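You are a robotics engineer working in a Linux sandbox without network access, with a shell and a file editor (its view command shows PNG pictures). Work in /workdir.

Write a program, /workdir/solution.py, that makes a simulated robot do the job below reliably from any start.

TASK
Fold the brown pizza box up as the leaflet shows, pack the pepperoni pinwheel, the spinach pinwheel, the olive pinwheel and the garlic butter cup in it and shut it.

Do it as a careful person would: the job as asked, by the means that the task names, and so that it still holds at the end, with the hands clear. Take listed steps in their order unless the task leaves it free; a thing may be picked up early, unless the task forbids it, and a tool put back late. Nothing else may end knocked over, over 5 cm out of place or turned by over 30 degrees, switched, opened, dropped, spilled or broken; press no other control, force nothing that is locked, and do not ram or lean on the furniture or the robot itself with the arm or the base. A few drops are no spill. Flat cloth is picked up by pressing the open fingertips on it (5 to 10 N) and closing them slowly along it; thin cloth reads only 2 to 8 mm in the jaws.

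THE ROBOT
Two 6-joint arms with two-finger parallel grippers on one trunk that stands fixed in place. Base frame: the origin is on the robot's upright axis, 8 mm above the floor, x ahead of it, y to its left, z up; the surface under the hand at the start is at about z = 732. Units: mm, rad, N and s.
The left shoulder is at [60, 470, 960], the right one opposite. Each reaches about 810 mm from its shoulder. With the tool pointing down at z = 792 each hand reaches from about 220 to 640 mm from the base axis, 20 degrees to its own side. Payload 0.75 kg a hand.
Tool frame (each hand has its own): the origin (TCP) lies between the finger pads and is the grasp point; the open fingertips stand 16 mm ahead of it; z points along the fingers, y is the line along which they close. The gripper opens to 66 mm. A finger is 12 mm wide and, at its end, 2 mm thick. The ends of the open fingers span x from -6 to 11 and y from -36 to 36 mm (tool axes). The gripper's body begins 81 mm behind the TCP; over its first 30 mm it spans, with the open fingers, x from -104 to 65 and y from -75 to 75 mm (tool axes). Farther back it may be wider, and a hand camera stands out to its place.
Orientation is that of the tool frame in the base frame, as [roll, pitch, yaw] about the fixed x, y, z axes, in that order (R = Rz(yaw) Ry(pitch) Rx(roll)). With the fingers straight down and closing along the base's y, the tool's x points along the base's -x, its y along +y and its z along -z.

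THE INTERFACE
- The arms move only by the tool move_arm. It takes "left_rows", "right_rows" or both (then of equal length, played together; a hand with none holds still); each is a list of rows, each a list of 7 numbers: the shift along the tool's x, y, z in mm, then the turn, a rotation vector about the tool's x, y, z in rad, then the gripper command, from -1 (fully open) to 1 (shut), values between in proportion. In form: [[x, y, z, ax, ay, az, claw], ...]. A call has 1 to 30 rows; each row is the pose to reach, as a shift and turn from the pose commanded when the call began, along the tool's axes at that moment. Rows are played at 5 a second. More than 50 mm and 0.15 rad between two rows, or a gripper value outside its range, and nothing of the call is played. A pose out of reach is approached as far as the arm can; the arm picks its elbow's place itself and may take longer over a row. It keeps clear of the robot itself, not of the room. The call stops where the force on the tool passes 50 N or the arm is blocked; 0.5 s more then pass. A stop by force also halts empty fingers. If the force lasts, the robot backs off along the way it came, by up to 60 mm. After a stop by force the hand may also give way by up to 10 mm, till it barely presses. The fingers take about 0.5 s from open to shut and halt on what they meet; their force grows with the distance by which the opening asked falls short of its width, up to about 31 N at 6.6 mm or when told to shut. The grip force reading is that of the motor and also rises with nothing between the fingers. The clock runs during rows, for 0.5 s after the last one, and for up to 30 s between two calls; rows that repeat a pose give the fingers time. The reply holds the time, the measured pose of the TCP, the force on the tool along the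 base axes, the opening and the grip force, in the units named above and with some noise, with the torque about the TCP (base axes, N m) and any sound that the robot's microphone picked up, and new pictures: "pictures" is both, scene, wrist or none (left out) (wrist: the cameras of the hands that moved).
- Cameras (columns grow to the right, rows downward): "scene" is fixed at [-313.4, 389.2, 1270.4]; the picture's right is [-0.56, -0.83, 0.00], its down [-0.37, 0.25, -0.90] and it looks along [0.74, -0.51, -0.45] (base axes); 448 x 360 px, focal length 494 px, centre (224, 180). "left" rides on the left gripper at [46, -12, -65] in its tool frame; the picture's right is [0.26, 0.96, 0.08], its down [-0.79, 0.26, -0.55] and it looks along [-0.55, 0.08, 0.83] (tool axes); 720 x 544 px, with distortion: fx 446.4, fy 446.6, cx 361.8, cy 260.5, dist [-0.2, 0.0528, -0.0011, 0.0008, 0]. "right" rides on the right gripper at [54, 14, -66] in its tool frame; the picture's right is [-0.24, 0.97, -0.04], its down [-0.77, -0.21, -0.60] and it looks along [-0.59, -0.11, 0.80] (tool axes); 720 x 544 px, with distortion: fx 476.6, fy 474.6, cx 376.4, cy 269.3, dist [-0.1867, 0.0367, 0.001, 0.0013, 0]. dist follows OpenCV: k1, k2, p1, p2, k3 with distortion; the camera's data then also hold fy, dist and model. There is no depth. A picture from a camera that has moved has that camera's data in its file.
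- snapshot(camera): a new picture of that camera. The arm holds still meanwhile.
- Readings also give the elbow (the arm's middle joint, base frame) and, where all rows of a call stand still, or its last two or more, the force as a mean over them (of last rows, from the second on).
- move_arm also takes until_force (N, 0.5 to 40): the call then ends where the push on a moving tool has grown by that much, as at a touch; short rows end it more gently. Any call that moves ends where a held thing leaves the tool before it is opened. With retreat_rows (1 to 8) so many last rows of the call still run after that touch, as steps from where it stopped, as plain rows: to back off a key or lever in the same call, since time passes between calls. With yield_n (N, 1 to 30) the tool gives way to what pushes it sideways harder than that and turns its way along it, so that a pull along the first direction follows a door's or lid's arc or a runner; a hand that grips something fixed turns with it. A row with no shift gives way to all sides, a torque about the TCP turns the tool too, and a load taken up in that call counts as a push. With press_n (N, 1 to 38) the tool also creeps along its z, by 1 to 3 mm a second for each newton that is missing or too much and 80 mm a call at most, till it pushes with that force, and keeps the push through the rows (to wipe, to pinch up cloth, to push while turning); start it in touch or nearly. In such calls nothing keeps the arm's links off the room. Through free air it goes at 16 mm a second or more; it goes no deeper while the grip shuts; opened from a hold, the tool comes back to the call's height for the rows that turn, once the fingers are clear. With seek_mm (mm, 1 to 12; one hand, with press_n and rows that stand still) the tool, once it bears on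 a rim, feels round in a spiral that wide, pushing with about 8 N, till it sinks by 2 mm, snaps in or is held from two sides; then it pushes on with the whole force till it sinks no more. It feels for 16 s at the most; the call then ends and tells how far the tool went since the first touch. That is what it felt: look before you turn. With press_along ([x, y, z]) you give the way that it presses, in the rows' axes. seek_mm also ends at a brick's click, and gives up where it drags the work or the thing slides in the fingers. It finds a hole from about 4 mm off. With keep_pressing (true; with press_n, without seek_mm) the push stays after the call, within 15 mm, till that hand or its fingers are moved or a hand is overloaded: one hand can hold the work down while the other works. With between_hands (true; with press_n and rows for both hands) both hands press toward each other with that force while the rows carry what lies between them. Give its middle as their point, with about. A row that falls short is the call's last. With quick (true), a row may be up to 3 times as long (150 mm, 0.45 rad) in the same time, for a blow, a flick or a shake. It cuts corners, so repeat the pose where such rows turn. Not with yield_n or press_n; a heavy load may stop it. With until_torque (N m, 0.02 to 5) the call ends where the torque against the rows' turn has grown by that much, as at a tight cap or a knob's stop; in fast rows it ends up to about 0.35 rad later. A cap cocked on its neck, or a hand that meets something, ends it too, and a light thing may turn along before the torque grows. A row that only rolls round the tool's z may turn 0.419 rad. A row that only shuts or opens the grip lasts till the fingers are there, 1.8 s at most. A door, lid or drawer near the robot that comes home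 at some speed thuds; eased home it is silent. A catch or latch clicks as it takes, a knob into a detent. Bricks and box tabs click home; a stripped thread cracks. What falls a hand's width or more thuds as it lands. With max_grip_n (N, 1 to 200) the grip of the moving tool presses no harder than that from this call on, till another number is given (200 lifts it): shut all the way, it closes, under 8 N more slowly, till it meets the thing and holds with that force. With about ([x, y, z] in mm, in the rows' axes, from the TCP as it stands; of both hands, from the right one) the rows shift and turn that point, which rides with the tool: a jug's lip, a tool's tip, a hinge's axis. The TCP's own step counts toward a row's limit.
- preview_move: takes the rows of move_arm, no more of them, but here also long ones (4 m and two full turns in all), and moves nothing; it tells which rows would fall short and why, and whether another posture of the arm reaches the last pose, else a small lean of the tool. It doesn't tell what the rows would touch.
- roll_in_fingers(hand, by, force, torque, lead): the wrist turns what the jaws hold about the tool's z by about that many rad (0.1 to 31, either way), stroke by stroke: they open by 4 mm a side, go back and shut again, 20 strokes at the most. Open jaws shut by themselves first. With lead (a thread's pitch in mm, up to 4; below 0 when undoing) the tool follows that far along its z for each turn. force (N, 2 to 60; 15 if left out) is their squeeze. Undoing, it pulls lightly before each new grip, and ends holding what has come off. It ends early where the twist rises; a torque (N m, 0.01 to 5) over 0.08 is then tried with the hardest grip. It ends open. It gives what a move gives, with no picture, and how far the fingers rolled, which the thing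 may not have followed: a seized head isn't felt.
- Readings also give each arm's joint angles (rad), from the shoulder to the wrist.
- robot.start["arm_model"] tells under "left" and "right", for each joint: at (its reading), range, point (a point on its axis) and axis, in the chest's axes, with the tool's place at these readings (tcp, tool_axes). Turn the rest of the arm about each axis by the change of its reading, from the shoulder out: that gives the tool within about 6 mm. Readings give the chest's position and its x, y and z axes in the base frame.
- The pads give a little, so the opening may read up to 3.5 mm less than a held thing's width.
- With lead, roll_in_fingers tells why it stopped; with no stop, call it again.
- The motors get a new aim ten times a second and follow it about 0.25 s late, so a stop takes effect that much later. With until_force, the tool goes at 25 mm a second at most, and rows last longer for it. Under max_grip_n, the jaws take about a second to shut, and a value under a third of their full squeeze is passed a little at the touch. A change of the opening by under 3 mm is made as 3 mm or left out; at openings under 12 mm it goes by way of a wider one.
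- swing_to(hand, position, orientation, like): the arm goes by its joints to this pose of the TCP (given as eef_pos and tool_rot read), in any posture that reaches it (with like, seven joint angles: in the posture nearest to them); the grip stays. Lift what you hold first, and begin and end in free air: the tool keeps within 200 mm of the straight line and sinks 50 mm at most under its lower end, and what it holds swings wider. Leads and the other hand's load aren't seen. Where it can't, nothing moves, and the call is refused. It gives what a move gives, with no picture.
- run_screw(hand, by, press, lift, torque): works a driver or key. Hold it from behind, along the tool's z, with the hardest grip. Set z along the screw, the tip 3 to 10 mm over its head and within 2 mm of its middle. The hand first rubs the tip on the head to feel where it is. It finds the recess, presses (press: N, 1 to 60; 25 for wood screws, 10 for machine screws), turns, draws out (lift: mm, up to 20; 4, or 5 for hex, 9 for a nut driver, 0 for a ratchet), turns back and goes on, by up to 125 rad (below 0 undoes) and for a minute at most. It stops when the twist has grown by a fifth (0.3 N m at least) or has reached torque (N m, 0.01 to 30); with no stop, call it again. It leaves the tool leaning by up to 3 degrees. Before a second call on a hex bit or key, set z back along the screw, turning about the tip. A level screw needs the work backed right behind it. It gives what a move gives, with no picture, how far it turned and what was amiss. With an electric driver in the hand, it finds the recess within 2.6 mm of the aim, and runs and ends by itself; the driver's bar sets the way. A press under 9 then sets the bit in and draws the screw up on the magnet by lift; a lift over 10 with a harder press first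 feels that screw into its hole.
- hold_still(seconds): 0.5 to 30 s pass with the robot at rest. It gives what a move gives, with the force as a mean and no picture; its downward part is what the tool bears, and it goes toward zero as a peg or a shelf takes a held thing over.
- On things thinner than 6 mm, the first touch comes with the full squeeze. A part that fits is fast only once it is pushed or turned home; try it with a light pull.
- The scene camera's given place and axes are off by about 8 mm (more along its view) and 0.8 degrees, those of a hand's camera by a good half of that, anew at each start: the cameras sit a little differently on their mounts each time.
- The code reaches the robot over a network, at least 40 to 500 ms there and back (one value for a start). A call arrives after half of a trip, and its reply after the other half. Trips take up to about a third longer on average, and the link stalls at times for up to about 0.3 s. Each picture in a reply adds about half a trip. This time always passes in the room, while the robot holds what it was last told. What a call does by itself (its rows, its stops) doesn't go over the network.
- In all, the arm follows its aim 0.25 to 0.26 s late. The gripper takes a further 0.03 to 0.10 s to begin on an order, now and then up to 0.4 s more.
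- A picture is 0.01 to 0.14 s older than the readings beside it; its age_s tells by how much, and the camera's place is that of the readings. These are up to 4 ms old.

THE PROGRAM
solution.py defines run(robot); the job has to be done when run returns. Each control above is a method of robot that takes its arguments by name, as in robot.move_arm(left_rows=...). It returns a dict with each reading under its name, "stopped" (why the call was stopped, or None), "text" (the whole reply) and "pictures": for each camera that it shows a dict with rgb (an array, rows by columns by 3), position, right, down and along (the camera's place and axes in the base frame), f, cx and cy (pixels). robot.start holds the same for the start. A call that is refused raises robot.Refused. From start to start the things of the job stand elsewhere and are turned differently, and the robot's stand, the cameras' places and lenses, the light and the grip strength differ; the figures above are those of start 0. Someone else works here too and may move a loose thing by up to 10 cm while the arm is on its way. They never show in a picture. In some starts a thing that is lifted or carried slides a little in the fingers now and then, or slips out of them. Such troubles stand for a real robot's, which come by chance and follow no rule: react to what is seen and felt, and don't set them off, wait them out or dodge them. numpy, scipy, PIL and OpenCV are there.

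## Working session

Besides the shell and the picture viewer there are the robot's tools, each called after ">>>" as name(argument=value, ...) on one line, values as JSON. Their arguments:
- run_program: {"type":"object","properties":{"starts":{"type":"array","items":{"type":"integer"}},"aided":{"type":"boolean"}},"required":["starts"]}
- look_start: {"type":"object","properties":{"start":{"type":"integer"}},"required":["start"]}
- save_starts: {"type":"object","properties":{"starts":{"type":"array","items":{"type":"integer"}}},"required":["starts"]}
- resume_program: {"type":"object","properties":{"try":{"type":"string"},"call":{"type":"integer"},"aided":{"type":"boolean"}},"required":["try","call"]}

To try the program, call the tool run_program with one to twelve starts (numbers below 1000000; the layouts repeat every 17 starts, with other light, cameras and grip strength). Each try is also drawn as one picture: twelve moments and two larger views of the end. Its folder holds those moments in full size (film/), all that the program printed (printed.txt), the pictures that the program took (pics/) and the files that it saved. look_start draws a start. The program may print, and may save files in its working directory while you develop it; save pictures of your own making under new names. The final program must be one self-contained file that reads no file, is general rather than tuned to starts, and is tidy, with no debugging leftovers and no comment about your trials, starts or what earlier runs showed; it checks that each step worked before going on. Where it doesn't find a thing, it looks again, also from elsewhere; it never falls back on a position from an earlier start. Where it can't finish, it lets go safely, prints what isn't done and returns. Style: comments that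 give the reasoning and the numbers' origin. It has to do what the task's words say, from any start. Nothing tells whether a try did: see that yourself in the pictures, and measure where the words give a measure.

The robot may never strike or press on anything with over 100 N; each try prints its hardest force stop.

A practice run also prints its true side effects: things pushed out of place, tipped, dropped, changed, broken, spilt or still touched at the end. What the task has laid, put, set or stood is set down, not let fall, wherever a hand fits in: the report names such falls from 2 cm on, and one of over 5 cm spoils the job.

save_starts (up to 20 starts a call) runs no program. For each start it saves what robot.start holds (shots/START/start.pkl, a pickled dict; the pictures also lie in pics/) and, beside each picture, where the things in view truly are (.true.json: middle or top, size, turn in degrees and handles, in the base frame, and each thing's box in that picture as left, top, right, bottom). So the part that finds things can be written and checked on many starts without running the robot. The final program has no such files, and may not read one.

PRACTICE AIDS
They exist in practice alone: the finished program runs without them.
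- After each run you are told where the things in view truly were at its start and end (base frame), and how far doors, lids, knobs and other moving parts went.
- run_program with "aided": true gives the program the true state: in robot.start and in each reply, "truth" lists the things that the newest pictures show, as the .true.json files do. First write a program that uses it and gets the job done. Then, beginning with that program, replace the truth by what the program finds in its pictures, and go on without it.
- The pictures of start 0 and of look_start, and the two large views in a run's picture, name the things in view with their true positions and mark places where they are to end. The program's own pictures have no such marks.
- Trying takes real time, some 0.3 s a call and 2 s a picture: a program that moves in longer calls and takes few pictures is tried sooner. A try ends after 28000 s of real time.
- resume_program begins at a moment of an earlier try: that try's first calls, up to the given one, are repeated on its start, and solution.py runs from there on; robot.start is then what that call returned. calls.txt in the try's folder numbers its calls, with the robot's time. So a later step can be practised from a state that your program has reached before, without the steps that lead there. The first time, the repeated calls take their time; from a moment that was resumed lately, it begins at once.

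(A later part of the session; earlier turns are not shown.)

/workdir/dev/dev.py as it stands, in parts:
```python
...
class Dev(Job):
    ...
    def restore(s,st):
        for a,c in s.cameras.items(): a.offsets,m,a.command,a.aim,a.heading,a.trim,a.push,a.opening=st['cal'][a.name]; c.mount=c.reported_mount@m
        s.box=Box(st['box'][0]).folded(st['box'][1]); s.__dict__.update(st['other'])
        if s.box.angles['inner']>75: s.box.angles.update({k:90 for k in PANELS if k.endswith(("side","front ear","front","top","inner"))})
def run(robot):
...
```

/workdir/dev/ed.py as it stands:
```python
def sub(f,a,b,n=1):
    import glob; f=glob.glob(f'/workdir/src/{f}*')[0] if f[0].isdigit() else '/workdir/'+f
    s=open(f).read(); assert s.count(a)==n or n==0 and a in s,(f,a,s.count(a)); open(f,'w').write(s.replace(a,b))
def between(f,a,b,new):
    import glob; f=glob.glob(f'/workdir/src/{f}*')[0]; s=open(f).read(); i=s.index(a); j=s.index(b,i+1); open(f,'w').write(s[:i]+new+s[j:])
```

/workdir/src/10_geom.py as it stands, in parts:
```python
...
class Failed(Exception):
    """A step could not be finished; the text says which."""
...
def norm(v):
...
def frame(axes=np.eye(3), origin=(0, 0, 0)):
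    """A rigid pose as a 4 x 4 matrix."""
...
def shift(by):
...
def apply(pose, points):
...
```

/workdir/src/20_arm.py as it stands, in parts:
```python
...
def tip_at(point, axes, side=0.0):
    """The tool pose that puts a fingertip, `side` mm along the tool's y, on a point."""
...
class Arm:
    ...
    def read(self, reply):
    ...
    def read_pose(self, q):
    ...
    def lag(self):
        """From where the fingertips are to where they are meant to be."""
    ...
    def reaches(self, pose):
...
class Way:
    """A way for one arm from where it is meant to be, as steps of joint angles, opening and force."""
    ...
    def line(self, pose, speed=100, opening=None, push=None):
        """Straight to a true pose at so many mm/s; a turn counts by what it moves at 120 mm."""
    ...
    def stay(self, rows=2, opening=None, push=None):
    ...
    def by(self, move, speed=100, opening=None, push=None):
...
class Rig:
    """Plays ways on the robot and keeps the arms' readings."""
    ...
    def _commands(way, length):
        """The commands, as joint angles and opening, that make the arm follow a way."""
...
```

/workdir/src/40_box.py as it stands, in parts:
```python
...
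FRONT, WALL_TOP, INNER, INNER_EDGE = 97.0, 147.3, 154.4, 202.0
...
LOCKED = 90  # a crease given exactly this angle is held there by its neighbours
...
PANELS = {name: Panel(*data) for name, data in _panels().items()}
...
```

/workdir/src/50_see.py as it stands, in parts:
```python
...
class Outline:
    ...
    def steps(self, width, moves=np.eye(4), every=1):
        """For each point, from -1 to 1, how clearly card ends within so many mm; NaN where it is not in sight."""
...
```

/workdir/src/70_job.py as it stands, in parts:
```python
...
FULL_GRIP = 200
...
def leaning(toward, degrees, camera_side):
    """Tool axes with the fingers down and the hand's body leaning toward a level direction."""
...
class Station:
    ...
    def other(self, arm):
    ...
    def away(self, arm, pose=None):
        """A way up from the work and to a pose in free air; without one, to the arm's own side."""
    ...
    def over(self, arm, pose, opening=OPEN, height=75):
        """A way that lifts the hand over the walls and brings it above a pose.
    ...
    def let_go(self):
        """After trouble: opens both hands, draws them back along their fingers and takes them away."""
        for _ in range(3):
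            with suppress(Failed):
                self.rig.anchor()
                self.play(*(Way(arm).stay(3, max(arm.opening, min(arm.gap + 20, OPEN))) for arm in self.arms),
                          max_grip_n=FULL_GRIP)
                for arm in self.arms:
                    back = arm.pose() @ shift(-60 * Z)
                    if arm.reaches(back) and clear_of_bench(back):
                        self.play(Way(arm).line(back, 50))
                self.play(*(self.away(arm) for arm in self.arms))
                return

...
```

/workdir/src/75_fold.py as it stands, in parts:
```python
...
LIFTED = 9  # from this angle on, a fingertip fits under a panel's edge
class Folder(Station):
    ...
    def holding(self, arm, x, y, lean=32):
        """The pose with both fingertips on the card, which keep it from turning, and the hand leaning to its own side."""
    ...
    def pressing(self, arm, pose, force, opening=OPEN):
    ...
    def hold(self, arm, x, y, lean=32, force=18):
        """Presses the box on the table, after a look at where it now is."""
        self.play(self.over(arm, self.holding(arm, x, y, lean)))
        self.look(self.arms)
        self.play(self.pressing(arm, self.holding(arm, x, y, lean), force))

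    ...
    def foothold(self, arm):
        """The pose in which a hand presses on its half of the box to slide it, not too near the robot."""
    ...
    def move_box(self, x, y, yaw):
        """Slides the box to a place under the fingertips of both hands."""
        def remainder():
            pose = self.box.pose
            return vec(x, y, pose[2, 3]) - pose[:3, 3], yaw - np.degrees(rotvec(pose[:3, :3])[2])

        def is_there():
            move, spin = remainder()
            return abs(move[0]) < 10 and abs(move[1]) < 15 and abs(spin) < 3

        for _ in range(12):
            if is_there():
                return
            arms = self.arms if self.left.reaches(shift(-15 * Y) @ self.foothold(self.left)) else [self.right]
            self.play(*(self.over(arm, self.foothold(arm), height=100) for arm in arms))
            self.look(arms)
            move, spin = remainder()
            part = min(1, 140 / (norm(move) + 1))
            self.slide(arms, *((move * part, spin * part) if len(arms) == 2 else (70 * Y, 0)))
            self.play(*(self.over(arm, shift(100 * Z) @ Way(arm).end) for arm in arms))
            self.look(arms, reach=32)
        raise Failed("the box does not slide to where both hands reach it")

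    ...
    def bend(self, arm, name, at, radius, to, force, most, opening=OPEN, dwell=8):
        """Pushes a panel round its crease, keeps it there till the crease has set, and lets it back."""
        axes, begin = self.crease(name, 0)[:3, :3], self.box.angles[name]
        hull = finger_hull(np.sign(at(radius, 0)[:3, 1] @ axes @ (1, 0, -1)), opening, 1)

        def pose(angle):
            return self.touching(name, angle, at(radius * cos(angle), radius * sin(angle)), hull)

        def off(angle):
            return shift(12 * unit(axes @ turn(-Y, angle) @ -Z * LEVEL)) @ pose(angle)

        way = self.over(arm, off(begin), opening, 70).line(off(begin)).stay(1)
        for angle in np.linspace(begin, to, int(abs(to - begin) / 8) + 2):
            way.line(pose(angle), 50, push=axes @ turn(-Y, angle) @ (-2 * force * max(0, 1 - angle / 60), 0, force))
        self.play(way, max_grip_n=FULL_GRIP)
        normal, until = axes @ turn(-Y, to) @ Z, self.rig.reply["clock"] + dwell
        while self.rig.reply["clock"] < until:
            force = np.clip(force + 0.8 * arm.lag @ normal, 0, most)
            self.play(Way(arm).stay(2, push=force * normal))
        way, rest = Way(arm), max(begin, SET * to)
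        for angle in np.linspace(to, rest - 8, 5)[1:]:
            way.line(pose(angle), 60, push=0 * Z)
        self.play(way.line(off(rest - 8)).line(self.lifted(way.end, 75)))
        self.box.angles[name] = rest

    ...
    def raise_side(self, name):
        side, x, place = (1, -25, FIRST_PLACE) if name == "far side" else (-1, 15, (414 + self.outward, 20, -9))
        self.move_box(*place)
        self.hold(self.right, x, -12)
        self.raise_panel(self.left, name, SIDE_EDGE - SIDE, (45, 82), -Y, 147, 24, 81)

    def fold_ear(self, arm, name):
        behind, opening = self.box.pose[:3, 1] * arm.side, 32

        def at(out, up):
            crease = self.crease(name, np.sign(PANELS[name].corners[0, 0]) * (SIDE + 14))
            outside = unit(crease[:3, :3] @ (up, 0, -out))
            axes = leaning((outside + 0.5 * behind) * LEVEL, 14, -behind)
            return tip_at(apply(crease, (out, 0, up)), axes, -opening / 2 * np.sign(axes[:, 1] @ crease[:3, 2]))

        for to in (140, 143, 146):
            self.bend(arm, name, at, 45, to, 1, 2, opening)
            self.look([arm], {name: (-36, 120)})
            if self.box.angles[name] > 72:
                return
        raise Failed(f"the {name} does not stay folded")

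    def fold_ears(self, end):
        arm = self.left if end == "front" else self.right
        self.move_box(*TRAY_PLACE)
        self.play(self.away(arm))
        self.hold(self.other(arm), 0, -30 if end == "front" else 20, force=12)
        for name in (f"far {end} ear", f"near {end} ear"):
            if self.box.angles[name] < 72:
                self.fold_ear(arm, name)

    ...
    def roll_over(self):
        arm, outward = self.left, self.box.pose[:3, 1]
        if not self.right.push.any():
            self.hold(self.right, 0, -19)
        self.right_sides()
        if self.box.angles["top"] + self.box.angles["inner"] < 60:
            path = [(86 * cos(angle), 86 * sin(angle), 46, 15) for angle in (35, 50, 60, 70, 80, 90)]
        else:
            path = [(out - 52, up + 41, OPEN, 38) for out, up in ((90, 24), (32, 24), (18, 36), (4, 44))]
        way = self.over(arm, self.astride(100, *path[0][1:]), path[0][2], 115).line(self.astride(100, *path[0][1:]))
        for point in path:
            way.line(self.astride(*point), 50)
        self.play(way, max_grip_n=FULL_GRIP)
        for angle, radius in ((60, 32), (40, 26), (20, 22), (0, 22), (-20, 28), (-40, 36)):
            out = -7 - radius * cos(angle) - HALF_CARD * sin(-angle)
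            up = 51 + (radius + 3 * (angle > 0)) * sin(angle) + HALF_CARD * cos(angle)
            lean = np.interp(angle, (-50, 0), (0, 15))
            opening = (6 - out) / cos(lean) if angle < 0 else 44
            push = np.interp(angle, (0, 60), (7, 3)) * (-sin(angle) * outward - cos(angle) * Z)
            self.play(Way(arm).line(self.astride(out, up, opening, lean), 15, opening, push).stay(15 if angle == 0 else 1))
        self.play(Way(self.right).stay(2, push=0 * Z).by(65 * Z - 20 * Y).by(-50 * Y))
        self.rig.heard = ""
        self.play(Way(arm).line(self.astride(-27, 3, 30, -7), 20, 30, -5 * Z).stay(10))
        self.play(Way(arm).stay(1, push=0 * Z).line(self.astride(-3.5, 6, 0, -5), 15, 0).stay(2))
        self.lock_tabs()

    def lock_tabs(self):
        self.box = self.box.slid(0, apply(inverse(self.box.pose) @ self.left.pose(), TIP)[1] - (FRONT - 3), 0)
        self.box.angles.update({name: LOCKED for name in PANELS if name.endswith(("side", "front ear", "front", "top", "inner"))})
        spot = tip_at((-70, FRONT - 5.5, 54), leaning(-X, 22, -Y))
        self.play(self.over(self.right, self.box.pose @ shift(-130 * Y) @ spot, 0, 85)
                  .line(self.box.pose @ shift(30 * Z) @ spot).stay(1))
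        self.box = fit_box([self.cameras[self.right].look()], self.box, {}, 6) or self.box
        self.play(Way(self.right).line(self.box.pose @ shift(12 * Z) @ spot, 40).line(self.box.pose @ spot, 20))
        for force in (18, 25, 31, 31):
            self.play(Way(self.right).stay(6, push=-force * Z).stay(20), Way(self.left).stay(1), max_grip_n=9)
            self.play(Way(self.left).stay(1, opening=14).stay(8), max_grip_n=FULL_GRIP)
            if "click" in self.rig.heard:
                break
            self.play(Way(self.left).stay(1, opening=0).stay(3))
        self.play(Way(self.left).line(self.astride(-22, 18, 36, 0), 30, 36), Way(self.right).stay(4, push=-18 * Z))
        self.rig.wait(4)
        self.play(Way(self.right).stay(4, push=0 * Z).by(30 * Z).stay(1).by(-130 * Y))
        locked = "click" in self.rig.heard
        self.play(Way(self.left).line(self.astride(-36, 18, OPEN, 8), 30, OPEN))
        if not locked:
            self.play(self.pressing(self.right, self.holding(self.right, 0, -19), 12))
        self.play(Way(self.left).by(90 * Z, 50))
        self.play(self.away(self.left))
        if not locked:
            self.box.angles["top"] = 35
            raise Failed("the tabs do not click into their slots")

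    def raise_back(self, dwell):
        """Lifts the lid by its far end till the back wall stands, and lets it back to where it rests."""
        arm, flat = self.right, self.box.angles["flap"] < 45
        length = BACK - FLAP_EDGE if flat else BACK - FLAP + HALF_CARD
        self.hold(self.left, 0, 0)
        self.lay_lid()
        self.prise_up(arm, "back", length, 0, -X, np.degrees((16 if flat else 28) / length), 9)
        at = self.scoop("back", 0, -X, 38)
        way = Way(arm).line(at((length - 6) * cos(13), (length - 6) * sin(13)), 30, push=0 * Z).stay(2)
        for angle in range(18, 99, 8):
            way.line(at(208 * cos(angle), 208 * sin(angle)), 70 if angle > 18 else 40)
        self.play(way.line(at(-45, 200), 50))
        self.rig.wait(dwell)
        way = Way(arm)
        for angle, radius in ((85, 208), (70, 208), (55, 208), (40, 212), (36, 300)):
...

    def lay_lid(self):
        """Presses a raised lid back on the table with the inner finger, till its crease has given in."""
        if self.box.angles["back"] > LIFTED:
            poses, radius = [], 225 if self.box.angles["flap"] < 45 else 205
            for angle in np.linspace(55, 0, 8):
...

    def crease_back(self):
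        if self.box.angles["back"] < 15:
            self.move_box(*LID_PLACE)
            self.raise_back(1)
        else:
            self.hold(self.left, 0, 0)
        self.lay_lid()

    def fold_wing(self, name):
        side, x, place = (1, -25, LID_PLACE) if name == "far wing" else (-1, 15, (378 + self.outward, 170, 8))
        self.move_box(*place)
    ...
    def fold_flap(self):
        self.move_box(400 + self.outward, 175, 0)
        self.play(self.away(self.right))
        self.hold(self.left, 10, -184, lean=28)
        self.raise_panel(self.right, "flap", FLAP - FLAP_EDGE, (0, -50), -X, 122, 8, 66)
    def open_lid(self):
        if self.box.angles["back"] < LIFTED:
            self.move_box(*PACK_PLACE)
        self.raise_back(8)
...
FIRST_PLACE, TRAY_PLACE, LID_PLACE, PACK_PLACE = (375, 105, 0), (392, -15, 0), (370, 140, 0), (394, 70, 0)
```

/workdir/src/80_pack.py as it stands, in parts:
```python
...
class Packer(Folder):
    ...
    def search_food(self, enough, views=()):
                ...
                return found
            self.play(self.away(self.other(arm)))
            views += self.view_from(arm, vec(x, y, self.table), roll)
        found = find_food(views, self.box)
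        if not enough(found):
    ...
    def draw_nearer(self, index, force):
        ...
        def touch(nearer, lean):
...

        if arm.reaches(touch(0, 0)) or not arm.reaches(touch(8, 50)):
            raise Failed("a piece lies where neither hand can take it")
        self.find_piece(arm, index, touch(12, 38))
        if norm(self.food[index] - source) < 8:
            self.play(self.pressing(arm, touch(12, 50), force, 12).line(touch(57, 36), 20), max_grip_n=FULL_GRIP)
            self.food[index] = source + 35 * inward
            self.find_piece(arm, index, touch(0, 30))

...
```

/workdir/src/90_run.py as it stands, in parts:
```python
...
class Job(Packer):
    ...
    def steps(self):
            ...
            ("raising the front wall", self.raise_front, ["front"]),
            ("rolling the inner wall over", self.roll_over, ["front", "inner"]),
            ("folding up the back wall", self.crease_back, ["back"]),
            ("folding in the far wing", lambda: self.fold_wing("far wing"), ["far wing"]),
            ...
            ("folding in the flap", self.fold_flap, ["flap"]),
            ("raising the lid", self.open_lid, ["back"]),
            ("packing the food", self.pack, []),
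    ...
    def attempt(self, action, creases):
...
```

```bash
cd /workdir && grep -A12 'TROUBLE' runs/053*126/printed.txt | grep ' | ' | tail -1 | cut -d'|' -f2 && python3 - <<'E'
exec(open('/workdir/dev/ed.py').read())
between('75','        self.box.angles.update({name: LOCKED for name in PANELS if name.endswith(("side"','        for force in (18, 25','''        spot = self.box.pose @ tip_at((-70, FRONT - 5, 54), leaning(-X, 22, -Y))
        outward = self.box.pose[:3, 1]
        self.play(self.over(self.right, shift(-130 * outward) @ spot, 0, 85))
        for _ in range(3):
            self.play(Way(self.right).line(shift(30 * Z) @ spot).stay(1).line(shift(12 * Z) @ spot, 40)
                      .line(spot, 20).stay(4, push=-12 * Z))
            if self.right.lag[2] < 8:
                break
            spot = shift(5 * np.sign(self.right.lag @ outward) * outward) @ spot  # it slipped off the wall
            self.play(Way(self.right).stay(2, push=0 * Z).by(30 * Z))
''')
sub('75','''            self.box.angles["top"] = 35
            raise Failed("the tabs do not click into their slots")
''','''            raise Failed("the tabs do not click into their slots")
        self.box.angles.update({name: LOCKED for name in PANELS
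                                if name.endswith(("side", "front ear", "front", "top", "inner"))})
''')
sub('75','''        self.play(way, max_grip_n=FULL_GRIP)
        for angle, radius in ((60, 32)''','''        self.play(way, max_grip_n=FULL_GRIP)
        self.box.angles.update(front=58, top=50, inner=20)  # where it would spring back to
        for angle, radius in ((60, 32)''')
sub('75','''        self.lock_tabs()
''','''        self.box.angles.update(front=70, top=58, inner=70)
        self.lock_tabs()
''')
sub('90','self.roll_over, ["front", "inner"]','self.roll_over, []')
sub('dev/dev.py',"if s.box.angles['inner']>75:","if s.box.angles['inner']>85:")
E
cat > dev/exp.py <<'E'
def rollfail(j):
    """roll with the first locking spoilt"""
    play=j.play; n=[0]
    def p(*w,**k):
        f=inspect.stack(0)[1]
        if f.function=='lock_tabs' and n[0]==0:
            if 'locked' in f.frame.f_locals: n[0]=1
            elif 'force' in f.frame.f_locals and k: return
            else:
                for x in w:
                    if x.arm is j.right:
                        for s in x.steps: s[7:]=s[7:]*0+[0,0,6]
        play(*w,**k)
    j.play=p; j.surveys=[0]; j.attempt(j.roll_over,[]); j.play=play
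E
./mk begin-centre; ./mock -l13 | cut -c1-150; ./mk all; ./mock -l7 | grep -v 'bend\|walk_under\|survey' | cut -c1-150; ./mk rollfail,back-shut 053_126 front
```

```text
 382 -11 743 yaw 0  front=90 top=78 inner=101 fS?89 fFE=90 fBE?81 nS=89 nFE=90 nBE=84 nW=1
LAYOUT [13] [363.0, -160.0, 741.0] 168.0
clear 
   draw_nearer:1537 bring:1554 {'wrist': 0.07} 
   carry:1505 bring:1560 {'leaf': -1.79} 
   carry:1506 bring:1560 {'leaf': -1.79} 
   carry:1516 bring:1560 {'leaf': 2.73} 
   carry:1516 bring:1560 {'leaf': 4.97} 
   carry:1516 bring:1560 {'wrist': 0.24} 
   carry:1521 bring:1560 {'wrist': 0.24} centre 
   view_from:938 survey_blank:948 {'wrist': 0.2} 
   survey_blank:945 survey_blank:18 {'wrist': 0.18} seconds 191.6
LAYOUT [7] [450.0, -235.0, 743.0] 176.0
clear centre 
   raise_front:1209 <module>:56 {'box': 7.19} l:far tab l:front l:inner l:top roll 
   roll_over:1249 <module>:56 {'hands': 26.44} l:fFE l:inner l:top 
   roll_over:1251 <module>:56 {'box': 0.91} l:fFE l:far tab l:front l:inner l:top 
   roll_over:1252 <module>:56 {'box': 0.05} l:fFE l:far tab l:front l:inner back 
   lay_lid:1321 crease_back:1332 {'box': 0.26} r:flap r:lid 
   lay_lid:1323 crease_back:1332 {'box': 1.37} r:flap fwing nwing 
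   move_box:1052 fold_wing:1336 {'hands': 12.29} l:lid 
   hold:1015 fold_wing:1337 {'hands': 22.5} 
   hold:1017 fold_wing:1337 {'hands': 22.5} l:lid 
   move_box:1052 fold_flap:1341 {'hands': 12.3} l:lid open 
   slide:1034 move_box:1056 {'box': 0.14} l:back l:nBE l:nS r:flap r:lid pack shut seconds 1059.6
resume runs/053_start126 320
```

```bash
cd /workdir && python3 - <<'E'
exec(open('/workdir/dev/ed.py').read())
sub('75','self.box.angles.update(front=70, top=58, inner=70)','self.box.angles.update(front=89, top=76, inner=102)')
sub('dev/dev.py',"if s.box.angles['inner']>85:","if s.box.angles['top']>85:")
sub('75','''            self.play(*(self.over(arm, self.foothold(arm), height=100) for arm in arms))
''','''            for arm in sorted(arms, key=lambda arm: not arm.push.any()):  # a hand that holds the box makes room first
                self.play(self.over(arm, self.foothold(arm), height=100))
''')
sub('80','''        if arm.reaches(touch(0, 0)) or not arm.reaches(touch(8, 50)):
''','''        lean = next((lean for lean in (20, 32, 38, 44, 50) if arm.reaches(touch(4, lean))), 0)
        if lean <= 20:
''')
sub('80','touch(12, 38))','touch(12, lean - 10))')
sub('80','''            self.play(self.pressing(arm, touch(12, 50), force, 12).line(touch(57, 36), 20), max_grip_n=FULL_GRIP)
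''','''            self.play(self.pressing(arm, touch(12, lean), force, 12).line(touch(57, lean - 14), 20),
                      max_grip_n=FULL_GRIP)
''')
sub('80','touch(0, 30))','touch(0, lean - 14))')
E
./mk all; ./mock -l13 | grep -v 'bend\|walk_under\|survey\|leaf\|roll_over\|lay_lid' | cut -c1-150; ./mk rollfail,back-shut 053_126 front
```

```text
LAYOUT [13] [363.0, -160.0, 741.0] 168.0
clear 
   carry:1517 bring:1563 {'wrist': 0.24} 
   carry:1522 bring:1563 {'wrist': 0.24} centre 
   raise_front:1210 <module>:56 {'box': 7.19} l:far tab l:front l:inner l:top roll 
   move_box:1053 crease_back:1329 {'hands': 11.92} 
   move_box:1053 crease_back:1329 {'hands': 9.22} 
   hold:1015 fold_wing:1338 {'hands': 22.49} 
   hold:1017 fold_wing:1338 {'hands': 22.49} l:lid 
   slide:1034 move_box:1057 {'box': 0.14} l:back l:fBE l:nBE r:flap r:lid pack shut seconds 1079.4
resume runs/053_start126 320
```

>>> resume_program(try="053_start126", call=320, aided=true)

```text
start 126: the program ran to its end; ended at 803 s after 36 calls; force stops 0; side effects: none; picture: runs/056_start126/film.png
truly, at the start (base frame, mm): brown pizza box middle [450.0, -235.0, 743.0], turned 176.0 degrees; pepperoni pinwheel middle [432.0, 153.0, 752.0], turned 10.0 degrees; brown pizza box inside top [450.0, -237.0, 745.0], turned 176.0 degrees; spinach pinwheel middle [550.0, 144.0, 752.0], turned 178.0 degrees; olive pinwheel middle [624.0, 138.0, 752.0], turned 91.0 degrees; garlic butter cup middle [331.0, 94.0, 752.0], turned -84.0 degrees; brown pizza box right front ear middle [342.0, -105.0, 743.0], turned to -0.0 degrees (shut 90.0, open 0.0); brown pizza box right side middle [333.0, -227.0, 743.0], turned to 0.0 degrees (shut 90.0, open 0.0); brown pizza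 box front wall middle [459.0, -113.0, 743.0], turned to -0.0 degrees (shut 90.0, open 0.0); brown pizza box wall top middle [461.0, -85.0, 743.0], turned to -0.0 degrees (shut 90.0, open 0.0); brown pizza box inner wall middle [463.0, -56.0, 743.0], turned to 0.0 degrees (shut 90.0, open 0.0); brown pizza box right back ear middle [325.0, -348.0, 743.0], turned to 0.0 degrees (shut 90.0, open 0.0); brown pizza box back wall middle [441.0, -357.0, 743.0], turned to -0.0 degrees (shut 90.0, open 0.0); brown pizza box left front ear middle [576.0, -122.0, 743.0], turned to -0.0 degrees (shut 90.0, open 0.0); brown pizza box left side middle [567.0, -244.0, 743.0], turned to 0.0 degrees (shut 90.0, open 0.0); brown pizza box right lid wing middle [326.0, -470.0, 743.0], turned to 0.0 degrees (shut 90.0, open 0.0)
truly, at the end (base frame, mm): brown pizza box middle [392.0, -11.0, 744.0], turned -179.0 degrees; pepperoni pinwheel middle [574.0, 397.0, 752.0], turned 42.0 degrees; brown pizza box inside top [392.0, -13.0, 745.0], turned -179.0 degrees; spinach pinwheel middle [493.0, 398.0, 752.0], turned -153.0 degrees; olive pinwheel middle [411.0, 397.0, 752.0], turned 140.0 degrees; garlic butter cup middle [572.0, 480.0, 752.0], turned -29.0 degrees; brown pizza box right front ear middle [328.0, 82.0, 770.0], turned to 89.6 degrees (shut 90.0, open 0.0); brown pizza box wall top middle [391.0, 83.0, 796.0], turned to 69.8 degrees (shut 90.0, open 0.0); brown pizza box inner wall middle [391.0, 79.0, 772.0], turned to 108.4 degrees (shut 90.0, open 0.0); brown pizza box front wall middle [391.0, 86.0, 769.0], turned to 89.8 degrees (shut 90.0, open 0.0); brown pizza box right side middle [300.0, -12.0, 769.0], turned to 88.4 degrees (shut 90.0, open 0.0); brown pizza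 box left front ear middle [454.0, 83.0, 770.0], turned to 89.6 degrees (shut 90.0, open 0.0); brown pizza box right back ear middle [330.0, -108.0, 770.0], turned to 83.6 degrees (shut 90.0, open 0.0); brown pizza box left side middle [484.0, -10.0, 769.0], turned to 88.4 degrees (shut 90.0, open 0.0); brown pizza box back wall middle [394.0, -133.0, 744.0], turned to -0.0 degrees (shut 90.0, open 0.0); brown pizza box left back ear middle [457.0, -108.0, 770.0], turned to 81.0 degrees (shut 90.0, open 0.0)
truly, parts that move: brown pizza box right front ear turns from 90 (shut) to 0 (open) degrees: -0 at the start, -22 to 138.2 on the way, 89.6 at the end; brown pizza box right side turns from 90 (shut) to 0 (open) degrees: 0 at the start, 0 to 144 on the way, 88.4 at the end; brown pizza box front wall turns from 90 (shut) to 0 (open) degrees: -0 at the start, -0 to 91.7 on the way, 89.8 at the end; brown pizza box wall top turns from 90 (shut) to 0 (open) degrees: -0 at the start, -0.2 to 97.3 on the way, 69.8 at the end; brown pizza box inner wall turns from 90 (shut) to 0 (open) degrees: 0 at the start, -0.2 to 109 on the way, 108.4 at the end; brown pizza box right back ear turns from 90 (shut) to 0 (open) degrees: 0 at the start, -22 to 141.8 on the way, 83.6 at the end; brown pizza box back wall turns from 90 (shut) to 0 (open) degrees: -0 at the start, -0 to 0.9 on the way, -0 at the end; brown pizza box left front ear turns from 90 (shut) to 0 (open) degrees: -0 at the start, -18.5 to 136.5 on the way, 89.6 at the end
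```

```bash
cd /workdir && grep -A30 CRASH runs/056*/printed.txt | tail -8 | cut -c1-200; python3 - <<'E'
exec(open('/workdir/dev/ed.py').read())
sub('75','''            for arm in sorted(arms, key=lambda arm: not arm.push.any()):  # a hand that holds the box makes room first
''','''            # The hand that is more in the other's way goes first.
            for arm in sorted(arms, key=lambda arm: norm((arm.pose() - self.foothold(self.other(arm)))[:3, 3])):
''')
E
```

```text
  File "solution.py", line 1762, in p
    play(*w,**k)
    ~~~~^^^^^^^^
  File "solution.py", line 1718, in lplay
    try: s.rig.play(*ways,**k)
         ~~~~~~~~~~^^^^^^^^^^^
  File "solution.py", line 342, in play
    stopped_at = self._call(self.robot.move_arm, **call, **options)
```

```bash
cd /workdir && grep -E 'Failed|TROUBLE|Error' runs/056*/printed.txt | cut -c1-330
```

```text
TROUBLE 352 a pose was out of reach [('attempt', 1628), ('roll_over', 1255), ('lock_tabs', 1277), ('p', 1762), ('lplay', 1718)]
    raise Failed(stop or "a pose was out of reach")
<run_path>.Failed: a pose was out of reach
    raise Failed(stop or "a pose was out of reach")
<run_path>.Failed: a pose was out of reach
```

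```bash
cd /workdir && ./lg 056_126 'p:1762' 'CRASH' 330 | tail -12; sed -n 1274,1279p solution.py
```

```text
[345 786s] P p:1762 r[-68 96 70] d[2.3 4.2 15.7] F[1 4 2] g0/19.8
[346 788s] P p:1762 l[31 94 8] d[0.7 -0.4 1.6] F[7 -8 -2] g8/25.6
[347 789s] P p:1762 l[31 94 8] d[0.7 -0.4 1.6] F[7 -8 -2] g8/25.0
[348 790s] P p:1762 l[31 94 8] d[0.7 -0.4 1.6] F[6 -8 -2] g8/24.7
[349 792s] P p:1762 l[31 94 8] d[0.7 -0.4 1.6] F[6 -8 -2] g8/24.8
[350 793s] P p:1762 l[30 93 18] d[0.3 0.2 -0.3] F[6 -6 -2] g36/0.2 r[-68 96 70] d[2.3 4.2 15.7] F[1 4 1] g0/19.5 | 392 -11 744 yaw 1 top=70 inner=108
 # 352 ['right hand out of reach, approached as far as the arm can: row 7 (row 7: the arm would meet the other arm; short by 12.0 mm and 0.0 rad)']
[352 800s] P p:1762 r[-69 95 90] d[1.4 133.5 5.6] F[-1 -2 -4] g0/19.4
TROUBLE 352 a pose was out of reach [('attempt', 1628), ('roll_over', 1255), ('lock_tabs', 1277), ('p', 1762), ('lplay', 1718)]
 # 353 ['left hand out of reach, approached as far as the arm can: row 11 (row 11: the arm would meet the other arm; short by 25.0 mm and 0.105 rad)']
[353 803s] P p:1762 l[-53 142 240] d[74.1 -27.2 -25.2] F[18 -8 -1] g58/0.1
CRASH ons)
            self.play(Way(self.left).stay(1, opening=0).stay(3))
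        self.play(Way(self.left).line(self.astride(-22, 18, 36, 0), 30, 36), Way(self.right).stay(4, push=-18 * Z))
        self.rig.wait(4)
        self.play(Way(self.right).stay(4, push=0 * Z).by(30 * Z).stay(1).by(-130 * Y))
        locked = "click" in self.rig.heard
        self.play(Way(self.left).line(self.astride(-36, 18, OPEN, 8), 30, OPEN))
```

```bash
cd /workdir && python3 - <<'E'
s=open('/workdir/mock').read()
s=s.replace("""        for i in range(n):
            for w in ways""","""        for w in ways: w.arm.command=w.arm.read_pose(w.steps[0][:6])
        cm={w.arm:Rig._commands(w,n) for w in ways}; m['cmd']=999
        for i in range(n):
            for a in cm:
                if i: a.cq=cm[a][i,:6]
            for w in ways""")
s=s.replace("""        lim=dict(""","""            K=[apply(a.pose(getattr(a,'cq',a.q)),np.vstack(cloud(a.gap))) for a in (s.left,s.right)]
            if norm(K[0].mean(0)-K[1].mean(0))<350: m['cmd']=min(m['cmd'],*(cKDTree(p).query(q)[0].min() for p,q in ((K[0],K[1]),(K[0],C[1]),(C[0],K[1]))))
        lim=dict(cmd=float(os.environ.get('CMD',25)),""")
open('/workdir/mock','w').write(s)
E
./mk fside-shut 053_126 centre; CMD=42 ./mock | grep cmd | sed "s/'//g" | cut -c1-110; grep -h "meet the other" runs/0[2-5]*/printed.txt | wc -l; grep -l "meet the other" runs/0[2-5]*/printed.txt
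```

```text
resume runs/053_start126 128
   walk_under:1105 prise_up:1082 {cmd: 34.17} l:fS 
   walk_under:1106 prise_up:1082 {cmd: 35.26} l:fS 
   bend:1138 raise_panel:1160 {hands: 26.66, cmd: 29.94} l:fFE l:fS 
   bend:1142 raise_panel:1160 {hands: 26.66, cmd: 29.94} 
   bend:1146 raise_panel:1160 {hands: 26.66, cmd: 29.94} nside 
   walk_under:1105 prise_up:1082 {cmd: 35.28} l:nS 
   walk_under:1106 prise_up:1082 {cmd: 37.48} l:nS 
   walk_under:1113 prise_up:1082 {cmd: 37.48} l:nS 
   bend:1138 raise_panel:1160 {hands: 21.52, cmd: 22.48} l:nFE l:nS 
   bend:1142 raise_panel:1160 {hands: 21.52, cmd: 22.48} 
   bend:1146 raise_panel:1160 {hands: 21.52, cmd: 22.48} fears 
   move_box:1054 fold_ears:1192 {cmd: 41.52} 
   bend:1138 fold_ear:1184 {cmd: 33.07} l:fFE 
   bend:1142 fold_ear:1184 {cmd: 33.07} 
   bend:1146 fold_ear:1184 {cmd: 33.07} 
   bend:1138 fold_ear:1184 {roll: 2.89, cmd: 31.76} l:nFE 
   bend:1142 fold_ear:1184 {cmd: 31.76} 
   bend:1146 fold_ear:1184 {cmd: 31.76} bears 
   bend:1138 fold_ear:1184 {hands: 27.24, cmd: 22.93} r:fBE 
   bend:1142 fold_ear:1184 {hands: 27.24, cmd: 22.93} 
   bend:1146 fold_ear:1184 {hands: 27.24, cmd: 22.93} 
   bend:1138 fold_ear:1184 {hands: 27.24, cmd: 21.99} r:nBE 
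   bend:1142 fold_ear:1184 {hands: 27.24, cmd: 21.99} 
   bend:1146 fold_ear:1184 {hands: 27.24, cmd: 21.99} front 
   raise_front:1211 <module>:62 {box: 7.19, cmd: 41.63} l:far tab l:front l:inner l:top 
   raise_front:1213 <module>:62 {cmd: 41.63} l:far tab l:inner roll 
   bend:1138 right_sides:1222 {hands: 22.67, cmd: 32.06} l:fS 
   bend:1142 right_sides:1222 {hands: 22.67, cmd: 33.74} l:fS 
   bend:1146 right_sides:1222 {hands: 22.67, cmd: 27.93} l:fS 
   bend:1138 right_sides:1222 {hands: 22.67, cmd: 25.3} l:nS 
   bend:1142 right_sides:1222 {hands: 22.67, cmd: 25.3} l:nS 
   bend:1146 right_sides:1222 {hands: 22.67, cmd: 25.3} l:nS 
   roll_over:1250 <module>:62 {cmd: 31.51} l:fFE l:inner l:top 
   roll_over:1251 <module>:62 {hands: 26.44, cmd: 22.43} l:fFE l:inner l:top 
   lock_tabs:1262 roll_over:1256 {cmd: 35.88} l:fFE l:far tab l:front l:inner l:top 
   lock_tabs:1264 roll_over:1256 {hands: 23.1, cmd: 14.77} l:fFE l:far tab l:front l:inner l:top r:front r:inn
   lock_tabs:1271 roll_over:1256 {cmd: 14.77} l:fFE l:far tab l:front l:inner l:top r:front r:inner r:nFE r:to
   lock_tabs:1272 roll_over:1256 {cmd: 14.77} l:fFE l:far tab l:front l:inner l:top r:front r:inner r:nFE r:to
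   lock_tabs:1276 roll_over:1256 {cmd: 14.13} l:fFE l:far tab l:front l:inner l:top r:front r:inner r:nFE r:to
   lock_tabs:1278 roll_over:1256 {cmd: 13.58} r:front r:inner r:nFE r:top back 
   walk_under:1105 prise_up:1082 {cmd: 28.75} l:lid r:fW 
   walk_under:1106 prise_up:1082 {cmd: 29.61} l:lid r:fW 
   bend:1138 raise_panel:1160 {cmd: 28.86} l:lid r:fW 
   bend:1142 raise_panel:1160 {cmd: 28.86} l:lid 
   bend:1146 raise_panel:1160 {cmd: 28.86} l:lid nwing 
   hold:1015 fold_wing:1339 {hands: 22.5, cmd: 15.06} 
   hold:1017 fold_wing:1339 {hands: 22.5, cmd: 15.06} l:lid 
   prise_up:1080 prise_up:21 {cmd: 41.77} l:lid 
   walk_under:1105 prise_up:1082 {cmd: 28.18} l:lid r:nW 
   walk_under:1106 prise_up:1082 {cmd: 35.89} l:lid r:nW 
   walk_under:1113 prise_up:1082 {cmd: 37.59} l:lid r:nW 
   bend:1138 raise_panel:1160 {hands: 23.01, cmd: 22.41} l:lid r:nW 
   bend:1142 raise_panel:1160 {hands: 23.01, cmd: 22.41} l:lid 
   bend:1146 raise_panel:1160 {hands: 23.01, cmd: 22.41} l:lid flap 
   move_box:1054 fold_flap:1343 {cmd: 41.35} l:lid 
   bend:1138 raise_panel:1160 {cmd: 28.49} l:lid r:flap 
   bend:1142 raise_panel:1160 {cmd: 28.49} l:lid 
   bend:1146 raise_panel:1160 {cmd: 28.49} l:lid open 
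2
runs/056_start126/printed.txt
```

```bash
cd /workdir && python3 - <<'E'
exec(open('/workdir/dev/ed.py').read())
sub('75','''        self.play(self.over(arm, self.holding(arm, x, y, lean)))
''','''        self.play(self.away(self.other(arm)))
        self.play(self.over(arm, self.holding(arm, x, y, lean)))
''')
sub('75','''        self.play(self.away(arm))
        self.hold(''','''        self.hold(''',2)
sub('75','''        self.play(self.away(self.right))
        self.hold(''','''        self.hold(''')
sub('75','leaning(-X, 22, -Y)','leaning(-X, 28, -Y)')
sub('70','back = arm.pose() @ shift(-60 * Z)','back = arm.pose() @ shift(-80 * Z)')
E
./mk fside-shut 053_126 centre; CMD=22 ./mock | grep 'cmd\|bench\|FAIL' | sed "s/'//g" | cut -c1-110
./mk rollfail,back-shut 053_126 front
```

```text
resume runs/053_start126 128
   bend:1139 fold_ear:1185 {hands: 27.24, cmd: 21.99} r:nBE 
   bend:1143 fold_ear:1185 {hands: 27.24, cmd: 21.99} 
   bend:1147 fold_ear:1185 {hands: 27.24, cmd: 21.99} front 
   lock_tabs:1277 roll_over:1255 {cmd: 21.6} r:front r:inner r:nFE r:top back 
resume runs/053_start126 320
```

>>> resume_program(try="053_start126", call=320, aided=true)

```text
start 126: the program ran to its end; ended at 1201 s after 181 calls; force stops 1, the hardest at 50 N; side effects: none; picture: runs/057_start126/film.png
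truly, at the start (base frame, mm): brown pizza box middle [450.0, -235.0, 743.0], turned 176.0 degrees; pepperoni pinwheel middle [432.0, 153.0, 752.0], turned 10.0 degrees; brown pizza box inside top [450.0, -237.0, 745.0], turned 176.0 degrees; spinach pinwheel middle [550.0, 144.0, 752.0], turned 178.0 degrees; olive pinwheel middle [624.0, 138.0, 752.0], turned 91.0 degrees; garlic butter cup middle [331.0, 94.0, 752.0], turned -84.0 degrees; brown pizza box right front ear middle [342.0, -105.0, 743.0], turned to -0.0 degrees (shut 90.0, open 0.0); brown pizza box right side middle [333.0, -227.0, 743.0], turned to 0.0 degrees (shut 90.0, open 0.0); brown pizza box front wall middle [459.0, -113.0, 743.0], turned to -0.0 degrees (shut 90.0, open 0.0); brown pizza box wall top middle [461.0, -85.0, 743.0], turned to -0.0 degrees (shut 90.0, open 0.0); brown pizza box inner wall middle [463.0, -56.0, 743.0], turned to 0.0 degrees (shut 90.0, open 0.0); brown pizza box right back ear middle [325.0, -348.0, 743.0], turned to 0.0 degrees (shut 90.0, open 0.0); brown pizza box back wall middle [441.0, -357.0, 743.0], turned to -0.0 degrees (shut 90.0, open 0.0); brown pizza box left front ear middle [576.0, -122.0, 743.0], turned to -0.0 degrees (shut 90.0, open 0.0); brown pizza box left side middle [567.0, -244.0, 743.0], turned to 0.0 degrees (shut 90.0, open 0.0); brown pizza box right lid wing middle [326.0, -470.0, 743.0], turned to 0.0 degrees (shut 90.0, open 0.0)
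truly, at the end (base frame, mm): brown pizza box middle [370.0, 156.0, 743.0], turned -178.0 degrees; pepperoni pinwheel middle [574.0, 397.0, 752.0], turned 42.0 degrees; brown pizza box inside top [370.0, 154.0, 745.0], turned -178.0 degrees; spinach pinwheel middle [493.0, 398.0, 752.0], turned -153.0 degrees; olive pinwheel middle [411.0, 397.0, 752.0], turned 140.0 degrees; garlic butter cup middle [572.0, 480.0, 752.0], turned -29.0 degrees; brown pizza box wall top middle [366.0, 249.0, 795.0], turned to 88.5 degrees (shut 90.0, open 0.0); brown pizza box front wall middle [365.0, 252.0, 769.0], turned to 89.4 degrees (shut 90.0, open 0.0); brown pizza box inner wall middle [366.0, 245.0, 770.0], turned to 90.7 degrees (shut 90.0, open 0.0); brown pizza box right front ear middle [303.0, 246.0, 769.0], turned to 89.6 degrees (shut 90.0, open 0.0); brown pizza box lid flap middle [384.0, -168.0, 835.0], turned to 45.5 degrees (shut 90.0, open 0.0); brown pizza box left front ear middle [428.0, 252.0, 769.0], turned to 89.6 degrees (shut 90.0, open 0.0); brown pizza box right side middle [278.0, 152.0, 769.0], turned to 89.7 degrees (shut 90.0, open 0.0); brown pizza box left side middle [461.0, 160.0, 769.0], turned to 89.1 degrees (shut 90.0, open 0.0); brown pizza box lid middle [380.0, -76.0, 780.0], turned to 21.8 degrees (shut 90.0, open 0.0); brown pizza box right lid wing middle [273.0, -84.0, 781.0], turned to 0.2 degrees (shut 90.0, open 0.0)
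truly, parts that move: brown pizza box right front ear turns from 90 (shut) to 0 (open) degrees: -0 at the start, -0 to 105.4 on the way, 89.6 at the end; brown pizza box right side turns from 90 (shut) to 0 (open) degrees: 0 at the start, 0 to 92 on the way, 89.7 at the end; brown pizza box front wall turns from 90 (shut) to 0 (open) degrees: -0 at the start, -0 to 91.6 on the way, 89.4 at the end; brown pizza box wall top turns from 90 (shut) to 0 (open) degrees: -0 at the start, -0 to 97.3 on the way, 88.5 at the end; brown pizza box inner wall turns from 90 (shut) to 0 (open) degrees: 0 at the start, 0 to 110.2 on the way, 90.7 at the end; brown pizza box right back ear turns from 90 (shut) to 0 (open) degrees: 0 at the start, 0 to 84.4 on the way, 83.8 at the end; brown pizza box back wall turns from 90 (shut) to 0 (open) degrees: -0 at the start, -0 to 28.9 on the way, 0.9 at the end; brown pizza box left front ear turns from 90 (shut) to 0 (open) degrees: -0 at the start, -0 to 102.6 on the way, 89.6 at the end
```

```bash
cd /workdir && grep -E '^(TROUBLE|CRASH|STEP)|^   #|Error|Failed:' runs/057*/printed.txt | cut -c1-250; ./lg 057_126 'STEP back' 'TROUBLE' 170
```

```text
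STEP rollfail call 322
   # 341 ['stopped in row 7 (left hand): the held thing left the tool; the commanded pose is now the measured one']
TROUBLE 360 the tabs do not click into their slots [('attempt', 1627), ('roll_over', 1255), ('lock_tabs', 1285)]
   # 407 ['heard: click, click']
STEP back call 416
TROUBLE 458 the box cannot be made out [('attempt', 1627), ('crease_back', 1330), ('raise_back', 1307), ('look_from_above', 990)]
   # 482 ['stopped in row 10 (right hand): the force on the tool passed its limit at 50 N (the readings are from after the stop); the commanded pose is now the measured one']
TROUBLE 482 stopped in row 10 (right hand): the force on the tool passed its limit at 50 N (the readings are from after the stop); the commanded pose is now the measured one [('attempt', 1627), ('crease_back', 1330), ('raise_back', 1295), ('prise_up'
CRASH prise_up
<run_path>.Failed: stopped in row 10 (right hand): the force on the tool passed its limit at 50 N (the readings are from after the stop); the commanded pose is now the measured one
<run_path>.Failed: the box cannot be made out
STEP back call 416
[418 998s] P move_box:1055 r[1 -261 99] d[0.8 -1.4 0.5] F[2 1 2] g66/0.1 | 394 -15 744 yaw 1 front=89 top=88 fBE=81 nS=90 nBE=84
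[419 1002s] P move_box:1055 l[0 -0 99] d[0 -0.3 0.1] F[-5 4 1] g66/0.0 | inner=91 fS=89
[421] L move_box:1056 n138 0.91 e[0.9 0.1 -0.2]
[422 1005s] P slide:1034 l[-0 0 2] d[-0.2 0 -2.2] F[-4 4 10] g66/0.1 r[2 -262 3] d[1.6 -2 -0.5] F[2 0 11] g66/0.0 | 394 -15 743 yaw 1
[423 1010s] P slide:1035 l[-22 140 2] d[-2 2.7 -2] F[2 -5 0] g66/0.0 r[-21 -126 2] d[2.4 -3.6 -1.1] F[-1 -8 11] g66/0.6 | 376 109 743 yaw 1 nBE=83
[424 1013s] P move_box:1060 l[2 0 104] d[1.6 0.3 -0.5] F[0 0 -4] g66/0.1 r[1 -259 104] d[1.3 0.9 0.9] F[-2 -1 -3] g66/0.1 | 376 110 744 yaw 1
[426] L move_box:1061 n142 0.81 e[0.1 -0.6 -0] nBE:91/83
[427 1015s] P move_box:1055 r[-1 -259 100] d[-0.5 0.6 2] F[1 1 2] g66/0.1
[428 1017s] P move_box:1055 l[1 -0 99] d[1.1 -0.2 0.1] F[-4 4 2] g66/0.0
[430] L move_box:1056 n129 0.76 e[3.1 -0.3 -0.6] nBE:88/83
[431 1020s] P slide:1034 l[2 1 2] d[1.6 1.3 -2.2] F[-1 0 7] g66/0.0 r[0 -261 2] d[0.4 -1.3 -0.9] F[2 1 18] g66/0.0 | 376 110 743 yaw 1
[432 1023s] P slide:1035 l[-10 33 2] d[-1.4 1.8 -2] F[4 -4 2] g66/0.1 r[-9 -233 2] d[2.7 -4.6 -1] F[-2 -10 13] g66/0.7 | 367 137 743 yaw 2
[433 1026s] P move_box:1060 l[1 0 104] d[0.5 0.1 -0.3] F[1 -1 -4] g66/0.1 r[-1 -260 104] d[-1.3 -0 0.7] F[-1 -1 -3] g66/0.1 | 367 138 744 yaw 1
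[435] L move_box:1061 n131 0.76 e[0.1 -0.4 -0.1] nBE:89/83
[437 1034s] P hold:1015 r[-27 -468 169] d[0.6 0.8 1.5] F[5 3 -0] g66/0.1
[438 1036s] P hold:1016 l[-1 0 73] d[-0.8 0.1 -0.4] F[1 -0 4] g66/0.0
[440] L hold:1017 n290 0.76 e[0.7 -1 -0.1] nBE:89/83
[441 1040s] P hold:1018 l[-0 -1 2] d[-0.2 -0.6 -2.2] F[-3 4 20] g66/0.1 | 367 139 743 yaw 1 fFE=90 nFE=90
[442 1045s] P prise_up:1081 r[-0 -339 73] d[-0.1 -0.4 -0.2] F[2 0 2] g66/0.0 | 367 138 743 yaw 1
[443] L prise_up:1082 n56 1.00 e[2 -0.4 -0.3] nBE:89/83
[444 1048s] P walk_under:1103 r[14 -349 4] d[0.9 -1.1 -0.2] F[0 0 14] g66/0.1
[445 1052s] P walk_under:1106 r[12 -341 7] d[-1.1 -0.2 -0.6] F[-3 -13 -6] g66/0.8 l[-1 -1 2] d[0 -1.1 -2.3] F[-0 10 23] g66/0.1 | lid=1
[446 1059s] P walk_under:1107 r[3 -339 12] d[1.3 -0.6 0.5] F[5 -8 -4] g66/1.0 | 367 138 743 yaw 2
[447 1062s] P walk_under:1114 r[3 -339 27] d[1.4 -0.3 3.6] F[2 -9 -3] g66/1.5 l[-1 -1 2] d[0.5 -0.7 -2.3] F[-4 8 22] g66/0.1 | back=1 lid=4
[449 1073s] P raise_back:1300 r[-0 -28 221] d[-0.2 -1.7 0.3] F[-8 -11 -2] g66/0.0 | 368 138 743 yaw 2 back=29 lid=87 flap=1 fBE=83 nBE=84
[451 1079s] P raise_back:1305 r[1 -312 198] d[0.9 1.3 1.4] F[6 3 -1] g66/0.1 | back=5 lid=37 fBE=81
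[453 1082s] L FAIL raise_back:1307<crease_back:1330
[455 1086s] L FAIL raise_back:1307<crease_back:1330
[457 1092s] L FAIL raise_back:1307<crease_back:1330
```

```bash
cd /workdir && python3 - <<'E'
exec(open('/workdir/dev/ed.py').read())
sub('75','''        for to in (140, 143, 146):
            self.bend(arm, name, at, 45, to, 1, 2, opening)
''','''        for more in (0, 3, 6):
            self.bend(arm, name, at, 45, 154 if "back" in name else 140 + more, 1, 2, opening)
''')
sub('75','-30 if end == "front" else 20','-30 if end == "front" else 30')
sub('75','''        self.hold(self.left, 0, 0)
        self.lay_lid()
        self.prise_up''','''        self.lay_lid()
        self.prise_up''')
sub('75','''        if self.box.angles["back"] > LIFTED:
            poses,''','''        if not self.left.push.any():
            self.hold(self.left, 0, 0)
        if self.box.angles["back"] + self.box.angles["lid"] > LIFTED:
            poses,''')
between('75','    def crease_back(','    def fold_wing','''    def crease_back(self):
        if self.box.angles["back"] < 15 < self.box.angles["lid"]:  # an ear has held the wall down
            self.lay_lid()
            self.fold_ears("back", again=True)
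        if self.box.angles["back"] < 15:
            self.move_box(*LID_PLACE)
            self.raise_back(1)
        self.lay_lid()

''')
sub('75','def fold_ears(self, end):','def fold_ears(self, end, again=False):')
sub('75','''            if self.box.angles[name] < 72:
                self.fold_ear(arm, name)''','''            if again or self.box.angles[name] < 72:
                self.box.angles[name] = min(self.box.angles[name], 72)
                self.fold_ear(arm, name)''')
sub('75','''        if self.box.angles["back"] < LIFTED:
            self.move_box(*PACK_PLACE)''','''        if self.box.angles["back"] + self.box.angles["lid"] < LIFTED:
            self.move_box(*PACK_PLACE)''')
sub('90','self.crease_back, ["back"]','self.crease_back, ["back", "lid"]')
sub('90','self.open_lid, ["back"]','self.open_lid, ["back", "lid"]')
E
./mk bears-shut 053_126 fears; CMD=22 ./mock | grep 'cmd\|bench\|FAIL\|ear' | sed "s/'//g" | cut -c1-110
cat > sm <<'E'
#!/bin/bash
# ./sm run : troubles of a batch
for d in runs/$1*; do echo "== $d $(grep -E 'DONE|END' $d/printed.txt | tail -1 | cut -c1-200)"; grep -E '^(TROUBLE|CRASH|STEP)|^   #|Error|Failed:|L FAIL' $d/printed.txt | grep -v 'click, click\|held thing\|the readings are from after the stop); the commanded pose is now the measured one..$' | sed 's/(the readings are.*measured one//; s/(.attempt., [0-9]*), //' | cut -c1-${2:-220} | awk '/^STEP/{s=$0;next}{if(s)print s; s=""; print}' | head -${3:-12}; done
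E
chmod +x sm; ./mk all
```

```text
resume runs/053_start126 262
bears 
   bend:1139 fold_ear:1185 {hands: 26.59} l:fFE l:nFE r:fBE 
   bend:1143 fold_ear:1185 {hands: 26.59} l:fFE l:nFE 
   bend:1147 fold_ear:1185 {hands: 26.59} l:fFE l:nFE 
   bend:1139 fold_ear:1185 {hands: 25.88, cmd: 20.42} l:fFE l:nFE r:nBE 
   bend:1143 fold_ear:1185 {hands: 25.88, cmd: 20.42} l:fFE l:nFE 
   bend:1147 fold_ear:1185 {hands: 25.88, cmd: 20.42} l:fFE l:nFE front 
```

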